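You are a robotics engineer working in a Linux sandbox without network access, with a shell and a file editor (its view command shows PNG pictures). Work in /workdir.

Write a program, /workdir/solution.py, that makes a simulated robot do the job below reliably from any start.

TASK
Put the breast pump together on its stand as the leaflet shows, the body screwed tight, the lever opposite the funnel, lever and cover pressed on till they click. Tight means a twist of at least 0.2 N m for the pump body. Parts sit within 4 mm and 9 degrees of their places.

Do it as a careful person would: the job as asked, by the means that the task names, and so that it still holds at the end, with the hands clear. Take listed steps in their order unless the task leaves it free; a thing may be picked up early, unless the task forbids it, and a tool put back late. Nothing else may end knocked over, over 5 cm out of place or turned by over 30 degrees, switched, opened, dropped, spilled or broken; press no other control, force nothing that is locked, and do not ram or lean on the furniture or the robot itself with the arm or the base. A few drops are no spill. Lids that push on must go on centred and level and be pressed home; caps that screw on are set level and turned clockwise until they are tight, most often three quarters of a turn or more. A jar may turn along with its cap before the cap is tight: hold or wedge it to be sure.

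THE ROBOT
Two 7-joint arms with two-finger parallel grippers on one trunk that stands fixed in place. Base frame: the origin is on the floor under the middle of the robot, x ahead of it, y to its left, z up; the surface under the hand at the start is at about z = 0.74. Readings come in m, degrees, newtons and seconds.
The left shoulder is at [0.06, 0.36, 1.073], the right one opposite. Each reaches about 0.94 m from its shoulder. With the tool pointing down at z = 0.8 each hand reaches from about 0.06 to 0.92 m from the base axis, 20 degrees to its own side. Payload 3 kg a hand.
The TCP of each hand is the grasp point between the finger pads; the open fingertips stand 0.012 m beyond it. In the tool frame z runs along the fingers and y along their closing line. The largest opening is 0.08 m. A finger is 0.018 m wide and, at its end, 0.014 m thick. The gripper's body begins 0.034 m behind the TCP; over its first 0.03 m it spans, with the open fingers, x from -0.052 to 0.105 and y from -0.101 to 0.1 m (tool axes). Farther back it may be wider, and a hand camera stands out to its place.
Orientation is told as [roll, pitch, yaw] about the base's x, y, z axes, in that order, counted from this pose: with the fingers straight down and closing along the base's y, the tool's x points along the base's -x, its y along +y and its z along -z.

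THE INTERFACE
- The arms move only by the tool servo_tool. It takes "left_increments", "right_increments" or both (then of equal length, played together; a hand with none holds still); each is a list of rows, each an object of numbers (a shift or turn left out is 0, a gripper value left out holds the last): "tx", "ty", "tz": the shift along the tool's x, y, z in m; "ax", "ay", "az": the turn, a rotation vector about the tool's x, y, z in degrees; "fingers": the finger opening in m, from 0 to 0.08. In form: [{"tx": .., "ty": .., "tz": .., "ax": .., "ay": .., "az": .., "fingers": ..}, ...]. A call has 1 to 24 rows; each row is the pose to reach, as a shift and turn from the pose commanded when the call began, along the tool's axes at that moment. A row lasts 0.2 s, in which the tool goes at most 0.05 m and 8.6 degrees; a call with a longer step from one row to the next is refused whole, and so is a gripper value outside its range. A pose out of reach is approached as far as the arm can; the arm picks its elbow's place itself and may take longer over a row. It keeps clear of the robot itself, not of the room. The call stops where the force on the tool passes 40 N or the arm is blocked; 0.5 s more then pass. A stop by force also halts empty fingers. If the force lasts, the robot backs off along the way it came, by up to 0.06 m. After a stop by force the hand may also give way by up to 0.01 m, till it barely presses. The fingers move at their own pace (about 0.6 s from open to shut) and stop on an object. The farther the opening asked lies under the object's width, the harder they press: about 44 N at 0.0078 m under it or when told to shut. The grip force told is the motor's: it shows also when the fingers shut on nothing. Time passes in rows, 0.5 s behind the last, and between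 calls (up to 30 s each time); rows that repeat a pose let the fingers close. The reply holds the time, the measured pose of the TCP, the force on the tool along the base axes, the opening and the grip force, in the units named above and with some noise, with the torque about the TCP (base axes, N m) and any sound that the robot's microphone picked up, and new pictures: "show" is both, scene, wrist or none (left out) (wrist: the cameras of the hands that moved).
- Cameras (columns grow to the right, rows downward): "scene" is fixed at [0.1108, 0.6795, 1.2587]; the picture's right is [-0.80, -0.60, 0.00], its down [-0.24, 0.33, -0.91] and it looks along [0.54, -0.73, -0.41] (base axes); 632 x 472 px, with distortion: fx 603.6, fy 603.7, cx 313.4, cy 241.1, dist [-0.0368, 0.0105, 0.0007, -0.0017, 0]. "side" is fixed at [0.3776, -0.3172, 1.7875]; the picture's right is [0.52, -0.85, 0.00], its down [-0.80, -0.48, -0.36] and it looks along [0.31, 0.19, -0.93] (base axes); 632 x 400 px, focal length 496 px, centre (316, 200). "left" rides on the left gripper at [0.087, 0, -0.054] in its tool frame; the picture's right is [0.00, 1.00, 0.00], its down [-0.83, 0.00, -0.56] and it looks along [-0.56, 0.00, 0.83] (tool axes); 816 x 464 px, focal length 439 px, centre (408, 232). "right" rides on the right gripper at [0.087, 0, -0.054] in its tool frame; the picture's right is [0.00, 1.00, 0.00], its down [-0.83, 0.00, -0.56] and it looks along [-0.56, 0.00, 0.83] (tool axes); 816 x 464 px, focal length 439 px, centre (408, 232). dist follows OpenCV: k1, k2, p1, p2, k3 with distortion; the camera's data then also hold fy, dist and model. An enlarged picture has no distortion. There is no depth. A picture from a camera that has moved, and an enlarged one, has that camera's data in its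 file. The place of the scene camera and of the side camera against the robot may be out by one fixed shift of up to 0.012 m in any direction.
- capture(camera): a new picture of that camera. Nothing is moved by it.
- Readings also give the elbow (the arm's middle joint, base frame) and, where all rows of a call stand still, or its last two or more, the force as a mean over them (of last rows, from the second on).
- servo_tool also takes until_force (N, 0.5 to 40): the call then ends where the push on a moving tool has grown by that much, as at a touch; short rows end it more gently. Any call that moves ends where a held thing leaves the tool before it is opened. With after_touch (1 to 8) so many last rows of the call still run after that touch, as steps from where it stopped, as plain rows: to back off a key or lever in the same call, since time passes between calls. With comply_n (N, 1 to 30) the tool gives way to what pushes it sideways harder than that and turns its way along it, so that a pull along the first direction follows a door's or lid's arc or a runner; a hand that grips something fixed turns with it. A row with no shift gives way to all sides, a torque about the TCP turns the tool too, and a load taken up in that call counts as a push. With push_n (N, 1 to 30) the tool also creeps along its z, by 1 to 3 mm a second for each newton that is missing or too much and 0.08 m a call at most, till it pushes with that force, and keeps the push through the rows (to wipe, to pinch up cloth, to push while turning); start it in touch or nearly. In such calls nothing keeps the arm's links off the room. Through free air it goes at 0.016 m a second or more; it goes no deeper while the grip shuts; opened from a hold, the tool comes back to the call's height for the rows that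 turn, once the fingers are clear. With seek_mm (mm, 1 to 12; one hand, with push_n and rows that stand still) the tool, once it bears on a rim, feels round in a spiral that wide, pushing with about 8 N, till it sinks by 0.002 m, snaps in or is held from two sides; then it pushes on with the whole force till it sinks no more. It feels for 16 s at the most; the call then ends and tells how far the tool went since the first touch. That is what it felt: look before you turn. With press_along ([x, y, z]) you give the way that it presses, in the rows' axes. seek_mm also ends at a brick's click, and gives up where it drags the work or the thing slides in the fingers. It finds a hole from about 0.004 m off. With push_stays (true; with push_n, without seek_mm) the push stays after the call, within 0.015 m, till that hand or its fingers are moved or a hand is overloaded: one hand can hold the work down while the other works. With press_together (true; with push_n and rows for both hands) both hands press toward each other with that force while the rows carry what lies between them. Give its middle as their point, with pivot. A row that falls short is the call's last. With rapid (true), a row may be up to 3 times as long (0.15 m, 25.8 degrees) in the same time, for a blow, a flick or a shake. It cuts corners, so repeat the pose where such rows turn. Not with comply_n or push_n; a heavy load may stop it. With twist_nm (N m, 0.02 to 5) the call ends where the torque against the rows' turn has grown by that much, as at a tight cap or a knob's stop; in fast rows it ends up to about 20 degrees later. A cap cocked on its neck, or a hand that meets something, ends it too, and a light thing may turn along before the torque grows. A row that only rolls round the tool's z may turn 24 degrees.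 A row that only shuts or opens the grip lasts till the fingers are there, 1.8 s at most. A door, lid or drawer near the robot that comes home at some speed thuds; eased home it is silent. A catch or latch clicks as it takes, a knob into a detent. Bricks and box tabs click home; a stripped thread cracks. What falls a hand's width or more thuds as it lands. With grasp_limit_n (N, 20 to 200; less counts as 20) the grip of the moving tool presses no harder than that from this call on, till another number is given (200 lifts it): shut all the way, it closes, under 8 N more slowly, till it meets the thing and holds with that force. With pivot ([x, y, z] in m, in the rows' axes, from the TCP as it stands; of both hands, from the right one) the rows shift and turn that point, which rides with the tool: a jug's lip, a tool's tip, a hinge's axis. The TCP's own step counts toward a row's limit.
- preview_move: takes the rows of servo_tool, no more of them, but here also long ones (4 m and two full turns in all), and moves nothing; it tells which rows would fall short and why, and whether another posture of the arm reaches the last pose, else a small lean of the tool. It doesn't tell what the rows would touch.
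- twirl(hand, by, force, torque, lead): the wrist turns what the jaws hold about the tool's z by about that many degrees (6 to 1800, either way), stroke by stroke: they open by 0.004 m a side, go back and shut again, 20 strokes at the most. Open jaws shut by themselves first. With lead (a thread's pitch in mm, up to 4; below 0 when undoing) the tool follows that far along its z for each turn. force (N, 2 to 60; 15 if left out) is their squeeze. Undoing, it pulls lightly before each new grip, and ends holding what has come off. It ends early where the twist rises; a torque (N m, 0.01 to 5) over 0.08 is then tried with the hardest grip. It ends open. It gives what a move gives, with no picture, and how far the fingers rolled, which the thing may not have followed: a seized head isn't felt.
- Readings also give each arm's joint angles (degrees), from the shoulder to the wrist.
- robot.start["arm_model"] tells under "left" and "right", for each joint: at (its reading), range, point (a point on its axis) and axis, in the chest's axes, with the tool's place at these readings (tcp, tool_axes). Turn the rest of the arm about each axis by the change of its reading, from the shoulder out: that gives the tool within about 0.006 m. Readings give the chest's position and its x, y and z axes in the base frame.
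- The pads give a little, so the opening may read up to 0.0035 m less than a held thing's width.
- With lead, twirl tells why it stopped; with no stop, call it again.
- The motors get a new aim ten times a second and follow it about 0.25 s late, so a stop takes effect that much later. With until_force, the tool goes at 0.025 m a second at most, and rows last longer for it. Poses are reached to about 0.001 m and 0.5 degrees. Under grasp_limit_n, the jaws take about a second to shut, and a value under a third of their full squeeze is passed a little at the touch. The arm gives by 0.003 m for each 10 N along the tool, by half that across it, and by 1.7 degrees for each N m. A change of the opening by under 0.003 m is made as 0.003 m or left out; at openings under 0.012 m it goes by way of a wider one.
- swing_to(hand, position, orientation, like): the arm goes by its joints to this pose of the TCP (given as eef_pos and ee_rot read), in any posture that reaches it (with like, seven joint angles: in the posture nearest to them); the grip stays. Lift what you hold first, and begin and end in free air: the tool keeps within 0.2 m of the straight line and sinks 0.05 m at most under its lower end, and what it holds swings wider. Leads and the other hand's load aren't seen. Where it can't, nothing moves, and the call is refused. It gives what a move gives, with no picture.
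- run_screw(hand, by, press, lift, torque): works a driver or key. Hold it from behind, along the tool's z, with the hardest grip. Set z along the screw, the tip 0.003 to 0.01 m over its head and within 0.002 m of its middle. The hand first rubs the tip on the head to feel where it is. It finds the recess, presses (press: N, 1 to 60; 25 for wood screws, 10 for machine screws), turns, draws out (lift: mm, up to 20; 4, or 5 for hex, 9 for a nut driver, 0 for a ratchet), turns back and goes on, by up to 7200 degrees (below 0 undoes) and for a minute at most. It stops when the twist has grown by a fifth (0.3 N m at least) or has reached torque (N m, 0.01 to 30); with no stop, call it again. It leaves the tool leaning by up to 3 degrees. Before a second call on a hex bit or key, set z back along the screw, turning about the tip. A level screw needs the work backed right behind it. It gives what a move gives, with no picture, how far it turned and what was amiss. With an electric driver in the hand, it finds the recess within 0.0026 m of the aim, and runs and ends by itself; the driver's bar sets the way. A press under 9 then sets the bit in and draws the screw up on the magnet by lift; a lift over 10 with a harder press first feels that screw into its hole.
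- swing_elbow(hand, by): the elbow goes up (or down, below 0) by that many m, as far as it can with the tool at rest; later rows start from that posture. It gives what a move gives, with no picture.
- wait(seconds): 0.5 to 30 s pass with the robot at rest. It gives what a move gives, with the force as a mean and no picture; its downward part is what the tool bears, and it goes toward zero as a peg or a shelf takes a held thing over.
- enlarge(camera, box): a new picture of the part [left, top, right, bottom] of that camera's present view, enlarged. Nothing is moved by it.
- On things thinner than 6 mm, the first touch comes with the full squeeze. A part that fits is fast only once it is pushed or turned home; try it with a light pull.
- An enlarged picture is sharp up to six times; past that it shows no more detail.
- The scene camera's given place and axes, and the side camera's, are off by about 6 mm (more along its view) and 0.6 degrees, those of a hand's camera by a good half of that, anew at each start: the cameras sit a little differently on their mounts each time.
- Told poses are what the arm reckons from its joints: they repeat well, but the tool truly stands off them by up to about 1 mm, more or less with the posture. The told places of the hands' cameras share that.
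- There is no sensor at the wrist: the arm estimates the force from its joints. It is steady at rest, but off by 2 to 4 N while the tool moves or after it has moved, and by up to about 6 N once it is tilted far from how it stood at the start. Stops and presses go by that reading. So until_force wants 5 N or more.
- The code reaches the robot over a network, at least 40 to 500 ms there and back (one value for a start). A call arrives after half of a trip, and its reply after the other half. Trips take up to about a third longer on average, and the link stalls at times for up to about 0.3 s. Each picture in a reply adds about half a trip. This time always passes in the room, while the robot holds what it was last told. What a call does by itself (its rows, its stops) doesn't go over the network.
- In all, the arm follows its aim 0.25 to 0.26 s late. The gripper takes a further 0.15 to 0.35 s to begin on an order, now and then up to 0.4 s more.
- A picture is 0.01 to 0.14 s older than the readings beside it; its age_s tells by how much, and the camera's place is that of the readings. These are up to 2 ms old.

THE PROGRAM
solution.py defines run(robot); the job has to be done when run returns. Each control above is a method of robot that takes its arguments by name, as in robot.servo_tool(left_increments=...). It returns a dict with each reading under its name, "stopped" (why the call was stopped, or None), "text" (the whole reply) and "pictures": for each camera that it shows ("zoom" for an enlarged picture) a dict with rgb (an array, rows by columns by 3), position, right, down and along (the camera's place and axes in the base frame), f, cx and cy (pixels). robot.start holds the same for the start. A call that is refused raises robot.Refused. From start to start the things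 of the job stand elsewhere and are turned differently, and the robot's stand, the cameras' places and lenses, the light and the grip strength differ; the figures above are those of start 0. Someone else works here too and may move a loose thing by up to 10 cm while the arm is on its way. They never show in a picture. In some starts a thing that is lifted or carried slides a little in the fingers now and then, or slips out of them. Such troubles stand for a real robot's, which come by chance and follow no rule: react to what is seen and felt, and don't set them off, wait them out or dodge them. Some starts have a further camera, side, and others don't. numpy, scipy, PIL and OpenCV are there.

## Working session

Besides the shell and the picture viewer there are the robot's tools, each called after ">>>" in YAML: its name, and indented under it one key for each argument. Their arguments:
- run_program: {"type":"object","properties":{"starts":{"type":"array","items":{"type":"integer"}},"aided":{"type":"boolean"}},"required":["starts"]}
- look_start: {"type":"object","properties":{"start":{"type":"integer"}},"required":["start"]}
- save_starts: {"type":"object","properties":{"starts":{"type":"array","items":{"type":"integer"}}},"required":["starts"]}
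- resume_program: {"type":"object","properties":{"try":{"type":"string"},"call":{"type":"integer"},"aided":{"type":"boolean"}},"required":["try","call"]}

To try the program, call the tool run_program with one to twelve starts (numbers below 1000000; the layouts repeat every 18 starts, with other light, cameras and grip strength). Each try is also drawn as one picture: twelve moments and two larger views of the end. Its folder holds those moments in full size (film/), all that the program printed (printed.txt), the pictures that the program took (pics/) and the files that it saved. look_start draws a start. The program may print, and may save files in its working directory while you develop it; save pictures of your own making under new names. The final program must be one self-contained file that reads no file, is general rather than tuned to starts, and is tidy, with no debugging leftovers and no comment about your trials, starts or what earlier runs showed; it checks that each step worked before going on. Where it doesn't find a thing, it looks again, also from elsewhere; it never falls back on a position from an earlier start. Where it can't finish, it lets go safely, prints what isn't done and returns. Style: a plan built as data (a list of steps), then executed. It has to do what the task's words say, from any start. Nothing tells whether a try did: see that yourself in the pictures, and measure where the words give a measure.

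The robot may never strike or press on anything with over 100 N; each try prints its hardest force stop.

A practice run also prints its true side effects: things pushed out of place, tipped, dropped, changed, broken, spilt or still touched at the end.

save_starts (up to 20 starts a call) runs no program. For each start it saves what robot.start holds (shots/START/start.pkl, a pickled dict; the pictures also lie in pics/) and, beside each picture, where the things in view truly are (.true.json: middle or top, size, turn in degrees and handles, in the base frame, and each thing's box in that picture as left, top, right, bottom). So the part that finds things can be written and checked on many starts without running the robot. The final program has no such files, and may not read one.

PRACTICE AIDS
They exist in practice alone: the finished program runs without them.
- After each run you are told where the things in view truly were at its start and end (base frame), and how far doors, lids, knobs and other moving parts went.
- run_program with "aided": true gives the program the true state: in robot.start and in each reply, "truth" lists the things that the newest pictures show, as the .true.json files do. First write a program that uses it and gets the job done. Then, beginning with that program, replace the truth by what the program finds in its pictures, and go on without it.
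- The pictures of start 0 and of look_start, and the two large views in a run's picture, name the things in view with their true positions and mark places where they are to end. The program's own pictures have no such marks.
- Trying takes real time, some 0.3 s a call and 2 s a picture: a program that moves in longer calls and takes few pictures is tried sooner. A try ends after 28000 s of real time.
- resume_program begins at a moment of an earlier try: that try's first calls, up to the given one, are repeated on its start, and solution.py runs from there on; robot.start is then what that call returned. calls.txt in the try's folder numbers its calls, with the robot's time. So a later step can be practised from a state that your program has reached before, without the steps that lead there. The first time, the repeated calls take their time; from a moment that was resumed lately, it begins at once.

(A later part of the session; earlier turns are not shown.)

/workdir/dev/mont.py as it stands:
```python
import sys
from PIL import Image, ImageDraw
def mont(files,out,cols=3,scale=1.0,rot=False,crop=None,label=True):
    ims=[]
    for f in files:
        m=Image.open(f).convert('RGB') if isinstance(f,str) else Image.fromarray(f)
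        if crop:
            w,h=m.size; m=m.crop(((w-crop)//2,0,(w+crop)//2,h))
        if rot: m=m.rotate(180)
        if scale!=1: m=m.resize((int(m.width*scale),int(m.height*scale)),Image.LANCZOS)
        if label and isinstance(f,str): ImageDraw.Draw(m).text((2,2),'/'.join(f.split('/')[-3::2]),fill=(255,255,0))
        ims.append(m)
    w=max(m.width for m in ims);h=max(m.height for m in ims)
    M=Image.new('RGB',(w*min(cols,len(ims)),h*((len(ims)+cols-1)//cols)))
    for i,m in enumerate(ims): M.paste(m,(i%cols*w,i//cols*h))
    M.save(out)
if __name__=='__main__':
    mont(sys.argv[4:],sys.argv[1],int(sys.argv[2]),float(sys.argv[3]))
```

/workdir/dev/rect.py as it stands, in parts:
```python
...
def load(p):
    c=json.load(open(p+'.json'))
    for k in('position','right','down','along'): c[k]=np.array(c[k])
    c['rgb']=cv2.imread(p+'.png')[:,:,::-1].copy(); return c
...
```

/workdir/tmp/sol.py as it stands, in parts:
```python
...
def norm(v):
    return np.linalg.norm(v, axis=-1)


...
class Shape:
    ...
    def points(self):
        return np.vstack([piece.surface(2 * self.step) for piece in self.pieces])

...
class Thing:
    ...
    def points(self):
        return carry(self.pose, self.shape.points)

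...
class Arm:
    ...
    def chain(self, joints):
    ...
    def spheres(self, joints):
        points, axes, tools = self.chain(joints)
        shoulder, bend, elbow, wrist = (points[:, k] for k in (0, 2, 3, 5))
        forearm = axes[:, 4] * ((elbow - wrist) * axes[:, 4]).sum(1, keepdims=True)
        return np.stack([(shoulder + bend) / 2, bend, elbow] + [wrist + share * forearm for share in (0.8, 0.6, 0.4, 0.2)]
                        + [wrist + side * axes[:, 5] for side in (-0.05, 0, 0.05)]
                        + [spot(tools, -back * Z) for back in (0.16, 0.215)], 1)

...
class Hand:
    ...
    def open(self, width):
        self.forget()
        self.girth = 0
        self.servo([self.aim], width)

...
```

```bash
cd /workdir && cat src/b_shapes.py src/d_find.py; cat dev/build.py dev/ed.py dev/sum.sh dev/rg.sh dev/lg.sh
```

```text
# ------------------------------------------------------------------ the parts

PORT = frame(np.array([52, 0, 69.2]) * MM) @ turn(Y, 45)
HANDLE = [(-23.2, 15.9), (-37, 15.1), (-48.8, 7), (-57, -9.6), (-61, -33.6), (-60.5, -55), (-63.7, -72)]

SHAPES = {
    "leaflet": Shape([Hull(box((-96, -92), (-210, 210), (3,)) + box((64, 68), (-210, 210), (265,))),
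                      Hull(box((-94, 96), (-210, 210), (0, 2)))], "white", round=False, step=6 * MM),
    "block": Shape([Hull(box((-28, 28), (-90, 90), (0, 22)))], "wood", round=False, step=3 * MM),
    "post": Shape([Hull(box((-34, 34), (-38, 38), (0, 8))), Lathe([(0, 8), (21, 8), (21, 92), (19.5, 94), (0, 94)])],
                  "wood", round=False, step=2.5 * MM),
    "stand": Shape([Lathe([(0, 0), (57.8, 0), (57.9, 6.5), (32, 10), (32, 44.6), (30.8, 46), (29.5, 46), (27.1, 42.5),
                           (27.1, 12), (0, 12)])], "purple", step=3 * MM),
    "bottle": Shape([Lathe([(0, 0), (23.5, 0), (26.5, 3.3), (26.5, 68.5), (25.2, 71.5), (18.5, 80), (18.5, 94), (16, 94),
                            (16, 80), (0, 80)])], "white", soft=True),
    "valve": Shape([Lathe([(0, 0), (13.7, 0), (15.2, 2), (15.2, 12), (18, 12), (18, 14), (8, 14), (8, 23.5), (5.9, 24),
                           (5.9, 3), (0, 3)])], "yellow", step=1.5 * MM),
    "body": Shape([Lathe([(20, 0), (23.4, 0), (23.4, 16.7), (22, 18), (13, 18), (13, 58), (25, 58), (25, 70), (22, 70),
                          (22, 80), (18.9, 80), (18.9, 62), (9, 62), (9, 16), (20, 16)]),
                   Lathe([(0, -56.5), (12.5, -56.5), (12.5, -20), (13.4, -20), (13.4, 0), (11.7, 0), (10.1, -2.5),
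                          (10.1, -20), (0, -20)], PORT)], "white", round=False),
    "diaphragm": Shape([Lathe([(0, 0), (16.3, 0), (18.2, 2.5), (18.2, 16), (21.5, 16), (21.5, 23), (20.5, 24),
                               (16.4, 24), (14, 19.7), (14, 4.3), (0, 4.3)])], "green", soft=True),
    "stem": Shape([Lathe([(0, 0), (13.3, 0), (13.3, 3), (6, 3), (6, 41.2), (3.7, 45.7), (0, 45.7)])],
                  "yellow", step=1.5 * MM),
    "lever": Shape([Lathe([(23.4, 0), (25.5, 0), (25.5, 21.3), (24, 22.8), (6.8, 22.8), (6.8, 19), (22.3, 19), (22.3, 2)])]
                   + band(HANDLE, 8.2, 16), "purple", round=False),
    "funnel": Shape([Lathe([(7.4, 0), (8.5, 0), (9.8, 2), (9.8, 18), (12.5, 18), (12.5, 30.5), (27.9, 51), (29.9, 51),
                            (29.9, 53), (27.9, 53), (27.9, 59), (26, 59), (26, 53), (7.4, 29)])], "white"),
    "cushion": Shape([Lathe([(4.5, 0), (5.9, 0), (6.8, 1.6), (6.8, 14), (24.4, 37.4), (24.4, 44), (22, 44), (22, 40),
                             (4.5, 17)])], "pink", soft=True),
    "cover": Shape([Lathe([(28.5, 0), (31, 0), (31, 9), (30, 10), (9, 10), (9, 22), (7.5, 24), (0, 24), (0, 7),
                           (28.5, 7)])], "white"),
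}
FIXTURES = ("leaflet", "block", "post")
PERCHES = {"lever": [frame((21 * MM, 0, 75 * MM))]}

# The gripper in the tool's axes. A finger is drawn with its pad at y = 0.
PAD = Shape([Hull(box((-8.4, 8.4), (0, 9.5), (-5.2, 9.7)) + box((-6.1, 6.1), (0, 9.5), (12,)))], step=0.7 * MM)
FINGER = Shape([Hull(box((-9, 9), (0, 14.5), (-5.5, 10)) + box((-7, 7), (0, 14.5), (12,))),
                Hull(box((-9, 9), (8.5, 16), (-5.5,)) + box((-10.5, 10.5), (12, 26), (-21, -36)))])
PALM = Shape([Hull(box((-18, 18), (-101, 101), (-34,)) + box((-27, 27), (-104, 104), (-80, -102))),
              Hull(box((-53, -27), (-22, 22), (-84, -44))),
              Hull(box((72,), (-14, 14), (-62,)) + box((94,), (-14, 14), (-46,)) + box((108,), (-14, 14), (-67,))
                   + box((87,), (-14, 14), (-83,))),
              Hull(box((82,), (-7, 7), (-76, -64)) + box((25,), (-7, 7), (-102, -90))),
              Lathe([(0, -150), (46, -150), (46, -100), (33, -92), (0, -92)]),
              Hull(box((-25, 25), (-90, 90), (-135, -102)))], step=4 * MM)


def fingers(tool, width, shape=FINGER):
    return [Thing(shape, tool @ turn(Z, side) @ frame(Y * width / 2)) for side in (0, 180)]


def gripper(tool, width):
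    return fingers(tool, width) + [Thing(PALM, tool)]


# ------------------------------------------------------------------ finding things on the table

# Red against blue, and green against both, as logarithms counted from the table's own hue.
HUES = {"table": (0, 0), "white": (0.3, 0), "purple": (0.17, -0.5), "yellow": (1.5, 0.9), "green": (0.07, 0.5),
        "pink": (0.75, -0.7), "wood": (0.92, 0.11)}
LABEL = {colour: k + 1 for k, colour in enumerate(HUES)}
CELL, CORNER, CELLS = 3 * MM, np.array([0.15, -0.84]), (350, 560)
LEVELS = np.arange(2, 120, 5) * MM
LEDGES = (0, 0, 8, 22)  # a fallen part lies mostly on the table, else on a foot plate or the block


def silhouette(view, things, border=5):
    mask = np.zeros(view.size[::-1], np.uint8)
    for thing, chunk in ((thing, chunk) for thing in things for chunk in thing.shape.chunks):
        pixels, depth = view.project(carry(thing.pose, chunk))
        if (depth > 0.01).sum() > 2:
            cv2.fillConvexPoly(mask, cv2.convexHull(pixels[depth > 0.01].clip(-2e4, 2e4).astype(np.int32)), 1)
    return cv2.dilate(mask, np.ones((2 * border + 1,) * 2)) > 0


def map_to_view(view, height=0):
    back = inv(view.pose)
    lens = np.array([[view.f, 0, view.middle[0]], [0, view.f, view.middle[1]], [0, 0, 1]])
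    return lens @ np.c_[back[:3, :2] * CELL, spot(back, np.r_[CORNER, TABLE + height])]


def from_above(view, image, height=0):
    return cv2.warpPerspective(image, map_to_view(view, height), CELLS, flags=cv2.INTER_NEAREST | cv2.WARP_INVERSE_MAP)


def colour_labels(view):
    tones = np.log(cv2.GaussianBlur(np.asarray(view.picture["rgb"], np.float32), (0, 0), 1) + 4)
    hues = tones @ np.array([[1, -1], [0, 2], [-1, -1]], np.float32)
    hidden = silhouette(view, view.blockers)
    plain = hues[~hidden & (np.abs(hues[..., 1] - np.median(hues[::5, ::5, 1])) < 0.15)][::7]
    hues -= np.median(plain[plain[:, 0] < np.percentile(plain[:, 0], 12) + 0.17], axis=0)
    nearest = np.argmin([(hues[..., 0] - a) ** 2 + (hues[..., 1] - b) ** 2 for a, b in HUES.values()], axis=0)
    return np.where(hidden, 0, nearest + 1).astype(np.uint8)


def share_of(colours, thing, view, labels):
    """How much of a thing's place in a view has one of the colours; nothing, if too little of it shows."""
    inside = labels[ndimage.binary_erosion(silhouette(view, [thing], 0), iterations=2) & (labels > 0)]
    return np.isin(inside, [LABEL[colour] for colour in colours]).mean() if len(inside) > 150 else 0


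def vanished(thing, view, labels):
    return share_of(["table"], thing, view, labels) > 0.6


class Overview:
    """Maps of where each colour stands over the table, voted from several views."""

    def __init__(self, views):
        self.views, self.labels = views, [colour_labels(view) for view in views]
        bare = np.any([from_above(v, labels) == LABEL["table"] for v, labels in zip(views, self.labels)], axis=0)
        patches = ndimage.label(ndimage.binary_opening(bare, iterations=3))[0]
        cells = np.argwhere(patches == np.argmax(np.bincount(patches.ravel(), minlength=2)[1:]) + 1)
        self.top = np.zeros(bare.shape, np.uint8)
        if len(cells):
            cv2.fillConvexPoly(self.top, cv2.convexHull(cells[:, ::-1].astype(np.int32)), 1)
        for view, labels in zip(views, self.labels):
            beyond = cv2.warpPerspective(self.top, map_to_view(view), labels.shape[::-1]) == 0
            labels[beyond & np.isin(labels, (LABEL["white"], LABEL["wood"]))] = 0

    def leave_out(self, things):
        for view, labels in zip(self.views, self.labels):
            labels[silhouette(view, things)] = 0

    def agreement(self, thing):
        """How well a thing's silhouettes coincide with the patches of its colour."""
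        both = either = 0
        for view, labels in zip(self.views, self.labels):
            inside = silhouette(view, [thing], 0)
            near = cv2.dilate(inside.view(np.uint8), np.ones((25, 25))) > 0
            inside, coloured, bare = inside[near], labels[near] == LABEL[thing.shape.colour], labels[near] == LABEL["table"]
            both += (inside & coloured).sum()
            either += (inside & bare | coloured).sum() + 0.15 * (inside & ~bare & ~coloured).sum()
        return both / (either + 50)

    def maps(self, colour):
        layers = []
        for height in LEVELS:
            votes = np.array([from_above(view, labels, height) for view, labels in zip(self.views, self.labels)])
            yes, no = ((votes == LABEL[c]).sum(0, dtype=np.float32) for c in (colour, "table"))
            layers.append(np.minimum((yes - 2 * no) / (yes + 2 * no + 1), self.top))
        return np.array(layers)


def resting_poses(name, maps, views):
    """For each way a thing can rest, the poses whose footprints best match the maps."""
    shape = SHAPES[name]
    most = 1 if name == "leaflet" else max(2, sum(other.colour == shape.colour for other in SHAPES.values()))
    half = int(shape.radius / CELL) + 6
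    for rest in shape.rests[:1] if name in FIXTURES else shape.rests + PERCHES.get(name, []):
        levels = 1 if name in FIXTURES else np.searchsorted(LEVELS, carry(rest, shape.points)[:, 2].max())
        plan = np.pad(maps[:levels].max(0), half)
        best, chosen = np.full(maps[0].shape, -1, np.float32), np.zeros(maps[0].shape)
        for spin in np.arange(0, 1 if shape.round and abs(rest[2, 2]) > 0.999 else 360, min(15, 1 / shape.radius)):
            print_ = np.zeros((2 * half + 1,) * 2, np.uint8)
            cells = (carry(turn(Z, spin) @ rest, shape.points)[:, :2] / CELL).round().astype(int) + half
            print_[cells[:, 1], cells[:, 0]] = 1
            gap = np.ones((int(3 * shape.step / CELL) // 2 * 2 + 1,) * 2)
            inside = ndimage.binary_fill_holes(cv2.morphologyEx(print_, cv2.MORPH_CLOSE, gap))
            halo = ndimage.binary_dilation(inside, iterations=5) & ~ndimage.binary_dilation(inside)
            template = (inside / inside.sum() - 0.7 * halo / halo.sum()).astype(np.float32)
            score = cv2.matchTemplate(plan, template, cv2.TM_CCORR)
            chosen[score > best] = spin
            best = np.maximum(best, score)
        peaks = np.argwhere((best == ndimage.maximum_filter(best, 13)) & (best > 0.25))
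        for row, column in sorted(peaks, key=lambda peak: -best[tuple(peak)])[:most]:
            yield frame(np.r_[CORNER + CELL * np.array([column, row]), TABLE]) @ turn(Z, chosen[row, column]) @ rest


def hugging(shape, lump, eyes, count=240):
    """Poses in any attitude that keep a shape inside a lump of cells, and on the rays that saw those cells."""
    dice, inside = np.random.default_rng(len(lump)), cKDTree(lump)
    points, seen = thinned(shape.points, shape.radius / 4), dice.choice(lump, 120)
    rays = unit(seen - dice.choice(eyes, len(seen)))
    floors = TABLE + dice.choice(LEDGES, count) * MM
    poses = np.array([frame(lump.mean(0), rotation) @ frame(-points.mean(0))
                      for rotation in Rotation.from_quat(dice.normal(size=(count, 4))).as_matrix()])
    for lap in range(60):
        poses[:, 2, 3] = floors - (poses[:, 2, :3] @ shape.points.T).min(1)
        moved, rows = carry(poses, points), np.arange(len(poses))[:, None]
        along = moved @ rays.T - (seen * rays).sum(1)
        nearest = ((moved ** 2).sum(2, keepdims=True) - 2 * moved @ seen.T - along ** 2).argmin(1)
        on_rays = seen + along[rows, nearest, np.arange(len(seen)), None] * rays
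        starts = np.hstack([moved, moved[rows, nearest]])
        pulls, middles = np.hstack([lump[inside.query(moved)[1]], on_rays]) - starts, starts.mean(1)
        arms = starts - middles[:, None]
        steps = np.c_[2 * pulls.mean(1) * (1, 1, 0), 3 * np.cross(arms, pulls).sum(1) / (arms ** 2).sum((1, 2))[:, None]]
        order = np.argsort((pulls ** 2).sum((1, 2)))[:max(count - 7 * lap, 40)]
        poses, floors = np.array([twist(steps[k], middles[k]) @ poses[k] for k in order]), floors[order]
    attitudes = poses[:, :3, 2 * shape.round:] * (1, 1, 1, 25)[2 * shape.round:]
    alike = np.abs(attitudes - attitudes[:, None]).max((2, 3)) < 0.17
    return poses[~np.tril(alike, -1).any(1)][:8]


def tumbled_poses(name, maps, views):
    """Poses for a part that may have fallen anyhow, at the weightiest lumps of its colour."""
    yield from resting_poses(name, maps, views)
    lumps = ndimage.label(maps > 0.45)[0]
    weights = np.bincount(lumps[LEVELS < 0.04].ravel(), np.maximum(maps[LEVELS < 0.04].ravel() - 0.45, 0) ** 2)
    for number in np.argsort(-weights)[:min(3, (weights > 0.5).sum())]:
        level, row, column = np.nonzero((lumps == number) & (maps > maps[lumps == number].max() - 0.2))
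        lump = np.c_[CORNER + CELL * np.c_[column, row], TABLE + LEVELS[level]]
        eyes = [view.pose[:3, 3] for view in views if view.covers(view.project(lump.mean(0))[0]).any()]
        if eyes and name not in FIXTURES:
            yield from hugging(SHAPES[name], lump, eyes)


def resting_slack(thing):
    return STANDING if abs(thing.pose[2, 2]) > 0.999 else LYING


def find(names, guesses, least, overview, known):
    """Looks for the named things. Each goes where its outline fits best and nothing fits better."""
    maps, offers, found = {}, [], {}
    overview.leave_out(known)
    for name in names:
        shape = SHAPES[name]
        if shape.colour not in maps:
            maps[shape.colour] = overview.maps(shape.colour)
        for pose in guesses(name, maps[shape.colour], overview.views):
            thing = Thing(shape, pose)
            traces = fit([([thing], resting_slack(thing))], overview.views, known, 10 * MM, spacing=2)
            thing.dbg = (support(traces, [thing]), overview.agreement(thing))  # dev
            offers.append((support(traces, [thing]) + overview.agreement(thing), name, thing))
    for merit, name, thing in sorted(offers, key=lambda offer: -offer[0]):
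        taken = any((other.distance(thing.points) < 2 * MM).mean() > 0.1 for other in found.values())
        if merit > least and name not in found and not taken:
            found[name] = thing
    log("find", [(name, thing.dbg, found.get(name) is thing) for merit, name, thing in offers if merit > 1.2 or found.get(name) is thing])
    return found


"""build.py [-r try call] [-e experiment.py] | final"""
import sys,glob,pickle,base64,zlib,re
src=''.join(open(f).read() for f in sorted(glob.glob('/workdir/src/[a-z]_*.py'))); a=sys.argv[1:]
if a==['final']:
    src=''.join(l for l in src.splitlines(True) if not re.match(r'\s*log\(',l) and not l.rstrip().endswith('# dev'))
else:
    src+=open('/workdir/dev/tail.py').read()
    if '-r' in a:
        t,n=a[a.index('-r')+1],int(a[a.index('-r')+2]); st,S=pickle.load(open(f'/workdir/runs/{t}/states.pkl','rb'))
        src+='RESUME = pickle.loads(zlib.decompress(base64.b64decode(%r)))\n'%base64.b64encode(zlib.compress(pickle.dumps(dict(start=st,state=S[n],n=n))))
    if '-e' in a: src+=open(a[a.index('-e')+1]).read()
compile(src,'s','exec'); open('/workdir/solution.py','w').write(src); print(len(src.splitlines()),'lines')
def ed(f,*pairs):
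    import glob
    f=glob.glob('/workdir/src/'+f+'_*.py')[0] if len(f)==1 else f
    s=open(f).read()
    for a,b in zip(pairs[::2],pairs[1::2]):
        if isinstance(a,tuple):
            i=s.index(a[0]); j=s.index(a[1],i) if a[1] else len(s); s=s[:i]+b+s[j:]
        else:
            assert s.count(a)==1,(s.count(a),a); s=s.replace(a,b)
    open(f,'w').write(s)
#!/bin/bash
for d in $(ls -d /workdir/runs/$1_start* | sort -t t -k3 -n); do echo "== $(basename $d) $(grep -c STEP $d/log.txt) $(tail -1 $d/log.txt)"; grep -B${2:-0} "SETBACK\|Error" $d/log.txt | cut -c1-200 | head -${3:-8}; done
#!/bin/bash
# rg.sh try from to [width]
awk -v a=$2 -v b=$3 '/^#/{n=substr($1,2)+0} n>=a&&n<=b' /workdir/runs/$1/log.txt | grep -v ' find (' | cut -c1-${4:-170}
#!/bin/bash
# lg.sh try [from-pattern] [width]
sed -n "/${2:-STEP}/,\$p" /workdir/runs/$1/log.txt | grep -v '^  \|^$' | cut -c1-${3:-170}
```

```bash
cd /workdir && dev/sum.sh 028 0 6; cat dev/t25.py; cat dev/dry.py; cat dev/tail.py
```

```text
== 028_start22 13 #586 840s END real 1.35e+03 cpu 91.4
== 028_start24 22 #844 1240s END real 1.78e+03 cpu 161
#123 160s SETBACK the body isn't where it was
--
#460 656s SETBACK the right arm was stopped: out of reach
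--
#474 676s SETBACK the right arm was stopped: out of reach
--
== 028_start25 17 #817 1586s END real 1.72e+03 cpu 300
#48 90s SETBACK the stand has slipped out of the fingers
--
#389 675s SETBACK the lever has slipped out of the fingers
--
#443 771s SETBACK the lever has slipped out of the fingers
--
== 028_start26 17 #812 1370s END real 1.55e+03 cpu 226
#380 604s SETBACK the funnel has slipped out of the fingers
--
#442 712s SETBACK the funnel isn't on the pump
--
#502 818s SETBACK the funnel isn't on the pump
--
== 028_start27 13 #514 785s END real 1.28e+03 cpu 89.6
== 028_start28 14 #559 806s END real 1.28e+03 cpu 111
#224 325s SETBACK there is no room to hold the bottle
== 028_start30 13 #501 661s END real 1.17e+03 cpu 99.6
== 028_start31 13 #805 1260s END real 1.48e+03 cpu 137
#60 91s SETBACK the bottle isn't where it was
--
#266 402s SETBACK there is no room to hold the bottle
--
#346 532s SETBACK no clear way for the right arm
--
== 028_start32 13 #549 773s END real 1.31e+03 cpu 109
== 028_start33 18 #751 1073s END real 1.51e+03 cpu 146
#489 700s SETBACK the cushion doesn't sit right
--
#525 745s SETBACK the cushion can't be reached
--
#561 795s SETBACK the cushion can't be reached
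--
== 028_start34 9 #511 894s END real 995 cpu 267
#67 94s SETBACK the bottle has slipped out of the fingers
--
#129 207s SETBACK the bottle isn't on the pump
--
#191 320s SETBACK the bottle isn't on the pump
--
== 028_start35 16 #574 816s END real 1.11e+03 cpu 91.8
#393 564s SETBACK the right hand met something on its way to a part
--
#408 585s SETBACK the right hand met something on its way to a part
--
#415 594s SETBACK the left arm was stopped: out of reach
--
from util import *
import re,os
def segd(a0,a1,b0,b1):
    s=np.linspace(0,1,25)[:,None]; A=a0+s*(a1-a0);B=b0+s*(b1-b0); D=norm(A[:,None]-B); return D.min()
def segs(h):
    p,ax,T=h.arm.chain(h.joints[None]); p=p[0];T=T[0]
    return [(p[0],p[3]),(p[3],p[5]),(p[5],p[6]),(p[6],spot(T,-.1*Z)),(spot(T,-.1*Z),T[:3,3])]
rows=[]
for d in sorted(glob.glob('runs/02[458]_*')):
    t=d[5:]
    if not os.path.exists(d+'/states.pkl'): continue
    hit={int(m) for m in re.findall(r'#(\d+) .*would meet the other',open(d+'/log.txt').read())}
    st,S=pickle.load(open(d+'/states.pkl','rb')); j=bench_at(t,max(S)); last=None
    for n in S:
        q=np.array([h['joints'] for h in S[n]['hands']])
        if last is not None and abs(q-last).max()<2 and n not in hit: continue
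        last=q
        for h,dd in zip(j.hands,S[n]['hands']): h.joints,h.tool,h.width,h.load=dd['joints'],dd['tool'],dd['width'],None
        a,b=(h.arm.spheres(h.joints[None])[0] for h in j.hands); G=norm(a[:,None]-b)-Arm.RADII-Arm.RADII[:,None]
        if G.min()<.1 or n in hit:
            D=np.array([[segd(*u,*v) for v in segs(j.hands[1])] for u in segs(j.hands[0])])
            g=cKDTree(j.hands[0].cloud()).query(j.hands[1].cloud())[0].min()
            rows.append((t,n,n in hit,G,D,g,q,[h.arm for h in j.hands]))
pickle.dump(rows,open('tmp/near.pkl','wb'))
def show(r): print(r[0],r[1],r[2],'gap %.0f'%(r[3].min()*1000),*np.unravel_index(r[3].argmin(),r[3].shape),'seg %.0f'%(r[4].min()*1000),*np.unravel_index(r[4].argmin(),(5,5)),'cloud %.0f'%(r[5]*1000))
for r in [r for r in rows if r[2]][::3]: show(r)
print(len(rows))
seen=set()
for r in sorted([r for r in rows if not r[2]],key=lambda r:r[4].min()):
    k=(r[0],r[4].argmin())
    if k not in seen and len(seen)<25: seen.add(k); show(r)
from util import *
import traceback
def fmt(x):
    if isinstance(x,(float,np.floating)): return '%.3g'%x
    if isinstance(x,(list,tuple)): return '('+' '.join(map(fmt,x))+')'
    if isinstance(x,np.ndarray): return '['+' '.join('%g'%round(v,1 if abs(x).max()>1.5 else 2) for v in x.ravel())+']'
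    return str(x)
sol._S={'last':{'left_grasp_force':0,'right_grasp_force':0}}; sol.tru=lambda *a,**k:None; sol.shot=lambda *a:''
class Dry(Assembly):
    def __init__(s,n):
        st=pickle.load(open(f'shots/{n}/start.pkl','rb')); super().__init__(types.SimpleNamespace(start=st,Refused=KeyError))
        s.things=world(n)
        P=pickle.load(open('tmp/layouts.pkl','rb'))[n]
        for k,p in P.items(): s.things[k].pose=p
        top=np.zeros(CELLS[::-1]); top[50:520,50:290]=1; s.table_top=ndimage.distance_transform_edt(top)*CELL
    def call(s,control,**a):
        for h in s.hands:
            if control=='swing_to' and a['hand']==h.name: h.joints=np.array(a['like']); h.tool=tool_pose(a['position'],a['orientation'])
            for r in a.get(h.name+'_increments',[]):
                h.tool=h.aim@twist(np.array([r['tx'],r['ty'],r['tz'],r['ax']*DEG,r['ay']*DEG,r['az']*DEG]))
                h.joints=h.arm.solve(h.tool[None],h.joints)[0][0]
                if 'fingers' in r: h.width=r['fingers'] or h.girth
            if h.load: h.load.pose=h.tool@h.hold
        s.clicks=1
        return dict(stopped='torque' if 'twist_nm' in a else None)
    def inspect(s,*a): return True
    def close_views(s,*a): return []
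    def check_load(s,*a): return 1
    def measure(s,*a): pass
    def review(s,name,*a):
        p,h=s.things[name],s.home(name); p.pose=frame(h[:3,3],(turn_onto(p.pose[:3,2],h[:3,2])@p.pose)[:3,:3])
    def push(s,*a,**k): pass
    def survey(s): pass
def play(j,n):
    sol.LOG.clear(); t0=time.time(); p='stand'
    try:
        for a,p in [('set_out','stand')]+[('insert',p) for p in ('bottle','valve','body')]+[('screw','body'),('face','body')]+[('insert',p) for p in ('diaphragm','stem','lever','funnel','cushion','cover')]:
            for h in j.hands: h.busy=False
            getattr(j,a)(p)
        res='ok'
    except Setback as e: res='FAIL %s %s %s'%(p,e,[f.name for f in traceback.extract_tb(e.__traceback__)][1:])
    out=[]
    for l in sol.LOG:
        if l[0]=='fetch': out.append('%s:%s%.0f'%(l[1][:3],l[2][0],l[3]))
        elif l[0] in('screw','face'): out.append('%s:%s%.0f@%d'%(l[0],l[2][0],l[1],l[3]))
        elif l[0]=='aside': out.append('ASIDE%.0f'%l[1])
        elif l[0]=='spot': out.append(fmt(l[1][:2]))
        elif l[0]=='meeting': out.append('m')
        elif l[0]=='watch' and not np.isfinite(l[2]): out.append('NOWATCH')
    print(n,res,*out,'%.0fs'%(time.time()-t0),flush=True)
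if __name__=='__main__':
  for n in eval(sys.argv[1]): play(Dry(n),n)


# ---- dev harness
import pickle, time, traceback, base64, zlib, os
np.set_printoptions(precision=2, suppress=True, linewidth=250, legacy='1.25')
_S = dict(n=0, done=0, clock=0, shots=0, t0=time.time(), job=None, states={})
_f = open('log.txt', 'w')
def _fmt(x):
    if isinstance(x, (float, np.floating)) or (isinstance(x, np.ndarray) and x.ndim == 0): return '%.3g' % x
    if isinstance(x, (list, tuple)): return '(' + ' '.join(map(_fmt, x)) + ')'
    if isinstance(x, np.ndarray): return '[' + ' '.join('%g' % round(v, 1 if abs(x).max() > 1.5 else 2) for v in x.ravel()) + ']'
    if isinstance(x, dict): return ' '.join(k + _fmt(v) for k, v in x.items())
    return str(x)
def log(*a): print('#%d %.0fs' % (_S['n'], _S['clock']), *map(_fmt, a), file=_f, flush=True)
def shot(views, things, job):
    ims = []
    for v in views:
        im = np.array(v.picture['rgb'])
        for t in things:
            tr = Trace(t, v, list(job.things.values()), 2 * MM)
            if len(tr.local):
                for p, s in zip(tr.pixels.round().astype(int), tr.support()): im[p[1]-1:p[1]+2, p[0]-1:p[0]+2] = (0, 255, 0) if s > .4 else (255, 0, 0)
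        ims.append(cv2.resize(im, (816, 464))[::-1, ::-1])
    name = 'v%03d.jpg' % _S['n']; cv2.imwrite(name, np.hstack(ims)[..., ::-1]); return name
def _state(j):
    return dict(things={n: t.pose for n, t in j.things.items()}, pump=list(j.pump), extra=dict(done=_S['done'], fitter=j.fitter and j.fitter.name, clicks=j.clicks),
                hands=[dict(aim=h.aim, tool=h.tool, width=h.width, joints=h.joints, mount=h.camera.mount, hold=h.hold, busy=h.busy, girth=h.girth, load=[n for n, t in j.things.items() if t is h.load]) for h in j.hands])
class _Robot:
    def __init__(s, r): s.r = r; s.Refused = r.Refused; s.start = r.start
    def __getattr__(s, k):
        def f(**a):
            if _S['job']: _S['states'][_S['n']] = _state(_S['job'])
            _S['n'] += 1; r = getattr(s.r, k)(**a); _S['clock'] = r.get('clock', _S['clock']); _S['last'] = r
            ex = [l for l in r['text'].split('\n') if l and not l.startswith(('left_', 'right_', 'chest', 'clock', 'left j', 'right j', 'stops so'))]
            if k not in ('enlarge', 'capture') and (ex or r['stopped']): log('TEXT', k, ' / '.join(ex)[:400])
            return r
        return f
_init = Bench.__init__
def _new(self, robot):
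    _init(self, robot); _S['job'] = self
    if RESUME:
        st = RESUME['state']; self.things = {n: Thing(SHAPES[n], p) for n, p in st['things'].items()}; self.pump = st['pump']
        _S['done'] = st['extra']['done']; self.fitter = self.hands[st['extra']['fitter'] == 'right']; self.clicks = st['extra'].get('clicks', 0)
        top = np.zeros(CELLS[::-1]); top[50:520, 50:300] = 1; self.table_top = ndimage.distance_transform_edt(top) * CELL
        for h, d in zip(self.hands, st['hands']):
            h.aim, h.camera.mount, h.hold, h.busy = d['aim'], d['mount'], d['hold'], d['busy']
            h.girth = d.get('girth', 0); h.load = self.things[d['load'][0]] if d['load'] else None
        self.call('wait', seconds=0.5)
Bench.__init__ = _new
_run = run
def run(robot):
    r = _Robot(robot); _S['aided'] = 'truth' in robot.start
    if RESUME:
        r.start = RESUME['start']; _S['n'] = RESUME['n']
        for h in ('left', 'right'): r.start['pictures'][h]['rgb'] = np.zeros((464, 816, 3), np.uint8)
    try: (EXPERIMENT or _run)(r)
    except BaseException: log(traceback.format_exc()); print(traceback.format_exc().split('\n')[-2])
    if _S['job']: _S['states'][_S['n']] = _state(_S['job'])
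    st = {k: v for k, v in r.start.items() if k not in ('pictures', 'truth', 'text')}
    st['pictures'] = {h: {k: v for k, v in r.start['pictures'][h].items() if k != 'rgb'} for h in ('left', 'right')}
    pickle.dump((st, _S['states']), open('states.pkl', 'wb')); log('END real', time.time() - _S['t0'], 'cpu', time.process_time())
RESUME = None
EXPERIMENT = None
def tru(job, *names, cam='scene'):
    if not _S.get('aided'): return
    T = job.call('capture', camera=cam).get('truth')
    if T:
        T = T if isinstance(T, dict) else {t['name']: t for t in T}
        log('TRUTH', *[(k.split()[-1], np.array(t['centre']) * 1000, t.get('yaw'), t.get('tilt')) for k, t in T.items() if k.split()[-1] in names])
    return T
```

```bash
cd /workdir && grep -h "face\|screw" runs/028_*/log.txt | grep -v STEP| cut -c1-100; echo; dev/rg.sh 028_start35 375 425 220; python3 dev/t25.py 2>&1 | tail -45
```

```text
#175 224s screw 3.66 left 285 656
#257 379s face 10.3 right 190 -89.7
#193 256s screw 2.71 left 225 659
#279 404s face 3.41 left 215 -105
#220 362s screw 2.37 right 90 656
#300 531s face 2.92 left 185 62.3
#152 225s screw 2.66 left 240 634
#239 391s face 2.82 left 55 -90.5
#174 256s screw 2.65 left 225 624
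#262 417s face 2.72 left 55 -160
#168 221s screw 2.99 right 135 601
#261 370s screw 2.95 left 225 167
#302 446s face 3.34 left 215 -112
#174 202s screw 2.47 right 105 657
#260 344s face 2.03 left 25 142
#209 292s screw 3.01 right 105 676
#303 448s screw 4.54 right 0 119
#383 584s screw 3.07 left 180 0
#458 701s screw 2.75 left 180 0
#546 843s screw 2.46 right 105 0
#619 957s screw 2.66 right 105 0
#688 1070s screw 3.51 left 225 0
#775 1209s screw 2.98 left 180 0
#174 214s screw 2.8 left 240 692
#272 377s face 5.03 left 440 -78
#171 220s screw 2.83 left 240 662
#267 400s face 3.54 left 200 -89.7
#165 209s screw 2.24 right 105 650
#244 353s face 2.66 left 200 107

#379 543s inspect 0.758 [512.1 413 769.8] v379.jpg
#382 548s grip 54.4 55.8 [0.13 -0.41 -0.49] 31.2
#385 551s in hand 0.705 [-0.73 -0.07 -0.12] [-0.01 -0.08 0] v385.jpg
#388 557s brace right -249 1.86
#393 564s TEXT servo_tool right hand out of reach, approached as far as the arm can: row 5 (row 5: the arm would meet the other arm; short by 0.006 m and 0.0 degrees)
#393 564s SETBACK the right hand met something on its way to a part
#398 568s TEXT servo_tool left hand out of reach, approached as far as the arm can: row 1 (row 1: the arm would meet the other arm; short by 0.006 m and 0.0 degrees)
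#399 569s TEXT servo_tool left hand out of reach, approached as far as the arm can: row 1 (row 1: the arm would meet the other arm; short by 0.02 m and 0.0 degrees)
#399 569s STEP insert funnel 1
#403 576s brace right -249 1.86
#408 585s TEXT servo_tool right hand out of reach, approached as far as the arm can: row 4 (row 4: the arm would meet the other arm; short by 0.004 m and 0.0 degrees)
#408 585s SETBACK the right hand met something on its way to a part
#413 590s TEXT servo_tool left hand out of reach, approached as far as the arm can: row 2 (row 2: the arm would meet the other arm; short by 0.009 m and 0.0 degrees)
#414 591s TEXT servo_tool left hand out of reach, approached as far as the arm can: row 1 (row 1: the arm would meet the other arm; short by 0.02 m and 0.0 degrees)
#414 591s aside 0.273 [0.58 0.03 0.74]
#415 594s TEXT servo_tool left hand out of reach, approached as far as the arm can: row 2 (row 2: the arm would meet the other arm; short by 0.027 m and 7.0 degrees)
#415 594s SETBACK the left arm was stopped: out of reach
#420 599s TEXT servo_tool left hand out of reach, approached as far as the arm can: row 1 (row 1: the arm would meet the other arm; short by 0.004 m and 0.0 degrees)
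#421 600s TEXT servo_tool left hand out of reach, approached as far as the arm can: row 1 (row 1: the arm would meet the other arm; short by 0.02 m and 0.0 degrees)
#421 600s STEP insert funnel 3
#425 608s brace right -249 1.86
028_start24 460 True gap 21 11 0 seg 154 1 0 cloud 37
028_start24 465 True gap 22 11 0 seg 154 1 0 cloud 38
028_start24 477 True gap 22 11 0 seg 154 1 0 cloud 38
028_start24 573 True gap 20 11 0 seg 143 1 0 cloud 31
028_start24 679 True gap 27 11 0 seg 169 1 0 cloud 28
028_start28 548 True gap 45 11 2 seg 152 2 1 cloud 9
028_start35 399 True gap 34 11 0 seg 204 2 0 cloud 46
028_start35 414 True gap 34 11 0 seg 204 2 0 cloud 46
028_start35 421 True gap 39 11 0 seg 211 2 0 cloud 50
028_start35 435 True gap 32 11 0 seg 204 2 0 cloud 43
028_start35 498 True gap 68 11 0 seg 203 1 0 cloud 82
028_start35 565 True gap 66 11 0 seg 228 2 0 cloud 74
028_start35 574 True gap 48 11 0 seg 216 2 0 cloud 55
503
028_start31 497 False gap 16 5 11 seg 75 4 4 cloud 15
028_start30 252 False gap 58 10 6 seg 77 4 4 cloud 27
028_start28 288 False gap 49 7 10 seg 78 4 4 cloud 15
028_start32 258 False gap 56 7 10 seg 78 4 4 cloud 15
025_start1 315 False gap 44 10 6 seg 78 4 4 cloud 16
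025_start2 243 False gap 56 6 10 seg 78 4 4 cloud 37
028_start27 249 False gap 46 7 10 seg 78 4 4 cloud 12
028_start24 271 False gap 68 7 10 seg 80 4 4 cloud 33
028_start22 241 False gap 41 5 9 seg 80 4 4 cloud 9
025_start3 301 False gap 52 7 10 seg 80 4 4 cloud 13
025_start5 242 False gap 45 10 6 seg 80 4 4 cloud 15
025_start11 300 False gap 53 5 11 seg 81 4 4 cloud 32
025_start4 315 False gap 52 7 10 seg 81 4 4 cloud 15
025_start0 240 False gap 48 10 9 seg 81 4 4 cloud 16
028_start26 225 False gap 47 7 10 seg 81 4 4 cloud 17
028_start35 228 False gap 47 10 6 seg 81 4 4 cloud 10
028_start25 292 False gap 63 10 9 seg 81 4 4 cloud 19
028_start33 246 False gap 61 7 10 seg 82 4 4 cloud 11
028_start22 571 False gap 85 9 10 seg 130 2 4 cloud 10
028_start32 303 False gap 99 7 9 seg 145 4 3 cloud 63
028_start28 377 False gap 94 7 9 seg 145 4 3 cloud 63
028_start32 157 False gap 86 11 9 seg 145 3 4 cloud 60
028_start24 436 False gap 20 11 0 seg 145 3 1 cloud 28
028_start22 288 False gap 97 7 9 seg 146 4 2 cloud 66
028_start33 454 False gap 70 10 5 seg 146 4 2 cloud 13
```

```bash
cd /workdir && cat > dev/t26.py <<'E'
from util import *
rows=pickle.load(open('tmp/near.pkl','rb'))
a=rows[0][7][1]; print(a.points.round(3)); print(a.axes.round(2), a.at)
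for r in [r for r in rows if r[2]][::2]:
    q,arms=r[6],r[7]
    S=[arm.spheres(q[k][None])[0] for k,arm in enumerate(arms)]
    P=[arm.chain(q[k][None]) for k,arm in enumerate(arms)]
    print(r[0],r[1],'L',q[0].round(),'R',q[1].round(),'Lwrist',S[0][8].round(2),'L11',S[0][11].round(2),'Ltcp',P[0][2][0][:3,3].round(2),'R0',S[1][0].round(2),'R1',S[1][1].round(2), 'dsh',(norm(S[0]-P[1][0][0][1])).min().round(3))
E
python3 dev/t26.py; ls runs/028_start35 | head -20; ls runs/028_start35/film
```

```text
[[ 0.06 -0.36  1.07]
 [ 0.06 -0.36  1.07]
 [ 0.01 -0.36  1.38]
 [ 0.09 -0.36  1.4 ]
 [ 0.44 -0.35  1.22]
 [ 0.44 -0.35  1.22]
 [ 0.52 -0.35  1.11]]
[[ 0.    0.    1.  ]
 [-0.    1.    0.  ]
 [-0.17 -0.    0.99]
 [-0.01  1.   -0.  ]
 [ 0.77  0.01 -0.64]
 [-0.01  1.   -0.  ]
 [ 0.   -0.   -1.  ]] [  0.18  -9.6    0.49 139.5    0.1   50.1    0.6 ]
028_start24 460 L [ 71.  32.   3.  89. -46.  83. -41.] R [  -2.   28.   -0.  105.   38.   90. -148.] Lwrist [ 0.23 -0.22  1.17] L11 [ 0.24 -0.3   1.14] Ltcp [ 0.37 -0.21  1.  ] R0 [ 0.13 -0.36  1.21] R1 [ 0.21 -0.36  1.35] dsh 0.204
028_start24 463 L [ 71.  32.   3.  89. -46.  83. -41.] R [  -2.   28.   -0.  105.   38.   90. -148.] Lwrist [ 0.23 -0.22  1.17] L11 [ 0.24 -0.3   1.14] Ltcp [ 0.37 -0.21  1.  ] R0 [ 0.13 -0.36  1.21] R1 [ 0.21 -0.36  1.35] dsh 0.204
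028_start24 466 L [ 71.  32.   3.  89. -46.  83. -41.] R [  -2.   28.   -0.  105.   38.   90. -148.] Lwrist [ 0.23 -0.22  1.17] L11 [ 0.24 -0.3   1.14] Ltcp [ 0.37 -0.21  1.  ] R0 [ 0.13 -0.36  1.21] R1 [ 0.21 -0.36  1.35] dsh 0.204
028_start24 477 L [ 71.  32.   3.  89. -46.  84. -41.] R [  -1.   28.   -3.  100.   46.  100. -142.] Lwrist [ 0.24 -0.22  1.17] L11 [ 0.25 -0.3   1.14] Ltcp [ 0.37 -0.21  1.  ] R0 [ 0.13 -0.36  1.21] R1 [ 0.21 -0.36  1.35] dsh 0.205
028_start24 480 L [ 71.  32.   3.  89. -46.  84. -41.] R [  -1.   28.   -3.  100.   46.  100. -142.] Lwrist [ 0.24 -0.22  1.17] L11 [ 0.25 -0.3   1.14] Ltcp [ 0.37 -0.21  1.  ] R0 [ 0.13 -0.36  1.21] R1 [ 0.21 -0.36  1.35] dsh 0.205
028_start24 602 L [ 58.  34.  20.  90. -57.  88. -40.] R [  -6.   19.    1.   96.   25.   98. -144.] Lwrist [ 0.23 -0.22  1.16] L11 [ 0.24 -0.3   1.12] Ltcp [ 0.37 -0.2   0.99] R0 [ 0.11 -0.37  1.22] R1 [ 0.16 -0.37  1.37] dsh 0.191
028_start24 679 L [ 72.  31.   2.  94. -50.  81. -43.] R [  -5.   35.    5.  109.   51.   85. -153.] Lwrist [ 0.24 -0.21  1.15] L11 [ 0.24 -0.29  1.11] Ltcp [ 0.38 -0.19  0.98] R0 [ 0.15 -0.37  1.2 ] R1 [ 0.24 -0.38  1.33] dsh 0.199
028_start24 759 L [ 37.  40.  52.  93. -73. 100. -42.] R [ -13.  -14.   -1.  106.   -8.   87. -104.] Lwrist [ 0.21 -0.21  1.18] L11 [ 0.21 -0.29  1.13] Ltcp [ 0.35 -0.2   1.  ] R0 [ 0.02 -0.35  1.23] R1 [-0.02 -0.34  1.38] dsh 0.175
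028_start35 393 L [ 66.  19.  11. 111. -53.  70. -47.] R [   4.   25.    4.  135.   67.   68. -158.] Lwrist [ 0.19 -0.15  1.16] L11 [ 0.17 -0.23  1.13] Ltcp [ 0.32 -0.18  0.98] R0 [ 0.13 -0.36  1.22] R1 [ 0.19 -0.35  1.36] dsh 0.181
028_start35 399 L [ 67.  19.  11. 111. -52.  70. -47.] R [   4.   22.   -3.  133.   62.   74. -156.] Lwrist [ 0.18 -0.15  1.17] L11 [ 0.17 -0.23  1.14] Ltcp [ 0.31 -0.18  0.98] R0 [ 0.12 -0.36  1.22] R1 [ 0.18 -0.35  1.37] dsh 0.179
028_start35 413 L [ 66.  19.  11. 111. -52.  70. -47.] R [   4.   22.   -4.  133.   61.   74. -157.] Lwrist [ 0.19 -0.15  1.17] L11 [ 0.17 -0.23  1.14] Ltcp [ 0.31 -0.18  0.99] R0 [ 0.12 -0.36  1.22] R1 [ 0.18 -0.35  1.37] dsh 0.18
028_start35 415 L [ 95.  20. -20. 112. -44.  71. -51.] R [   4.   22.   -4.  133.   61.   74. -157.] Lwrist [ 0.18 -0.15  1.16] L11 [ 0.18 -0.23  1.13] Ltcp [ 0.32 -0.15  0.99] R0 [ 0.12 -0.36  1.22] R1 [ 0.18 -0.35  1.37] dsh 0.181
028_start35 421 L [ 95.  19. -20. 111. -44.  72. -51.] R [   2.   21.   -9.  130.   56.   81. -155.] Lwrist [ 0.17 -0.15  1.17] L11 [ 0.17 -0.23  1.13] Ltcp [ 0.32 -0.16  0.99] R0 [ 0.12 -0.36  1.22] R1 [ 0.17 -0.36  1.37] dsh 0.179
028_start35 434 L [ 72.  18.   5. 111. -51.  69. -48.] R [   6.   22.   -9.  132.   60.   78. -156.] Lwrist [ 0.18 -0.15  1.17] L11 [ 0.17 -0.24  1.14] Ltcp [ 0.31 -0.18  0.99] R0 [ 0.12 -0.35  1.22] R1 [ 0.18 -0.35  1.37] dsh 0.179
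028_start35 489 L [ 74.  17.   2. 111. -50.  68. -48.] R [ -16.  -14.   -1.  124.   -8.   69. -104.] Lwrist [ 0.19 -0.15  1.18] L11 [ 0.17 -0.23  1.15] Ltcp [ 0.32 -0.18  1.  ] R0 [ 0.02 -0.35  1.23] R1 [-0.02 -0.34  1.38] dsh 0.187
028_start35 498 L [  24.   83.  100.   93. -114.  135.  -43.] R [ -15.  -15.   -0.  116.   -8.   78. -104.] Lwrist [ 0.2  -0.21  1.19] L11 [ 0.19 -0.29  1.16] Ltcp [ 0.32 -0.22  1.01] R0 [ 0.02 -0.35  1.23] R1 [-0.02 -0.34  1.38] dsh 0.167
028_start35 559 L [ 72.  18.   5. 110. -51.  70. -40.] R [ -16.  -15.   -0.  124.   -8.   69. -104.] Lwrist [ 0.18 -0.15  1.18] L11 [ 0.17 -0.24  1.15] Ltcp [ 0.32 -0.18  1.  ] R0 [ 0.02 -0.35  1.23] R1 [-0.02 -0.34  1.38] dsh 0.185
028_start35 567 L [ 40.  22.  43. 108. -60.  80. -36.] R [ -16.  -16.    0.  116.   -8.   77. -104.] Lwrist [ 0.18 -0.16  1.2 ] L11 [ 0.16 -0.24  1.16] Ltcp [ 0.3  -0.19  1.01] R0 [ 0.02 -0.35  1.23] R1 [-0.02 -0.34  1.38] dsh 0.181
028_start35 574 L [  18.   77.   99.  106. -106.  130.  -31.] R [ -15.  -15.    1.  106.   -8.   86. -104.] Lwrist [ 0.17 -0.17  1.22] L11 [ 0.15 -0.24  1.18] Ltcp [ 0.29 -0.19  1.03] R0 [ 0.02 -0.35  1.23] R1 [-0.02 -0.34  1.38] dsh 0.179
calls.txt
film
film.png
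log.txt
pics
printed.txt
solution.py
states.pkl
v038.jpg
v044.jpg
v055.jpg
v059.jpg
v065.jpg
v072.jpg
v075.jpg
v082.jpg
v087.jpg
v091.jpg
v097.jpg
v105.jpg
00_0s.png
01_56s.png
02_80s.png
03_116s.png
04_146s.png
05_208s.png
06_261s.png
07_360s.png
08_448s.png
09_615s.png
10_721s.png
11_816s.png
```

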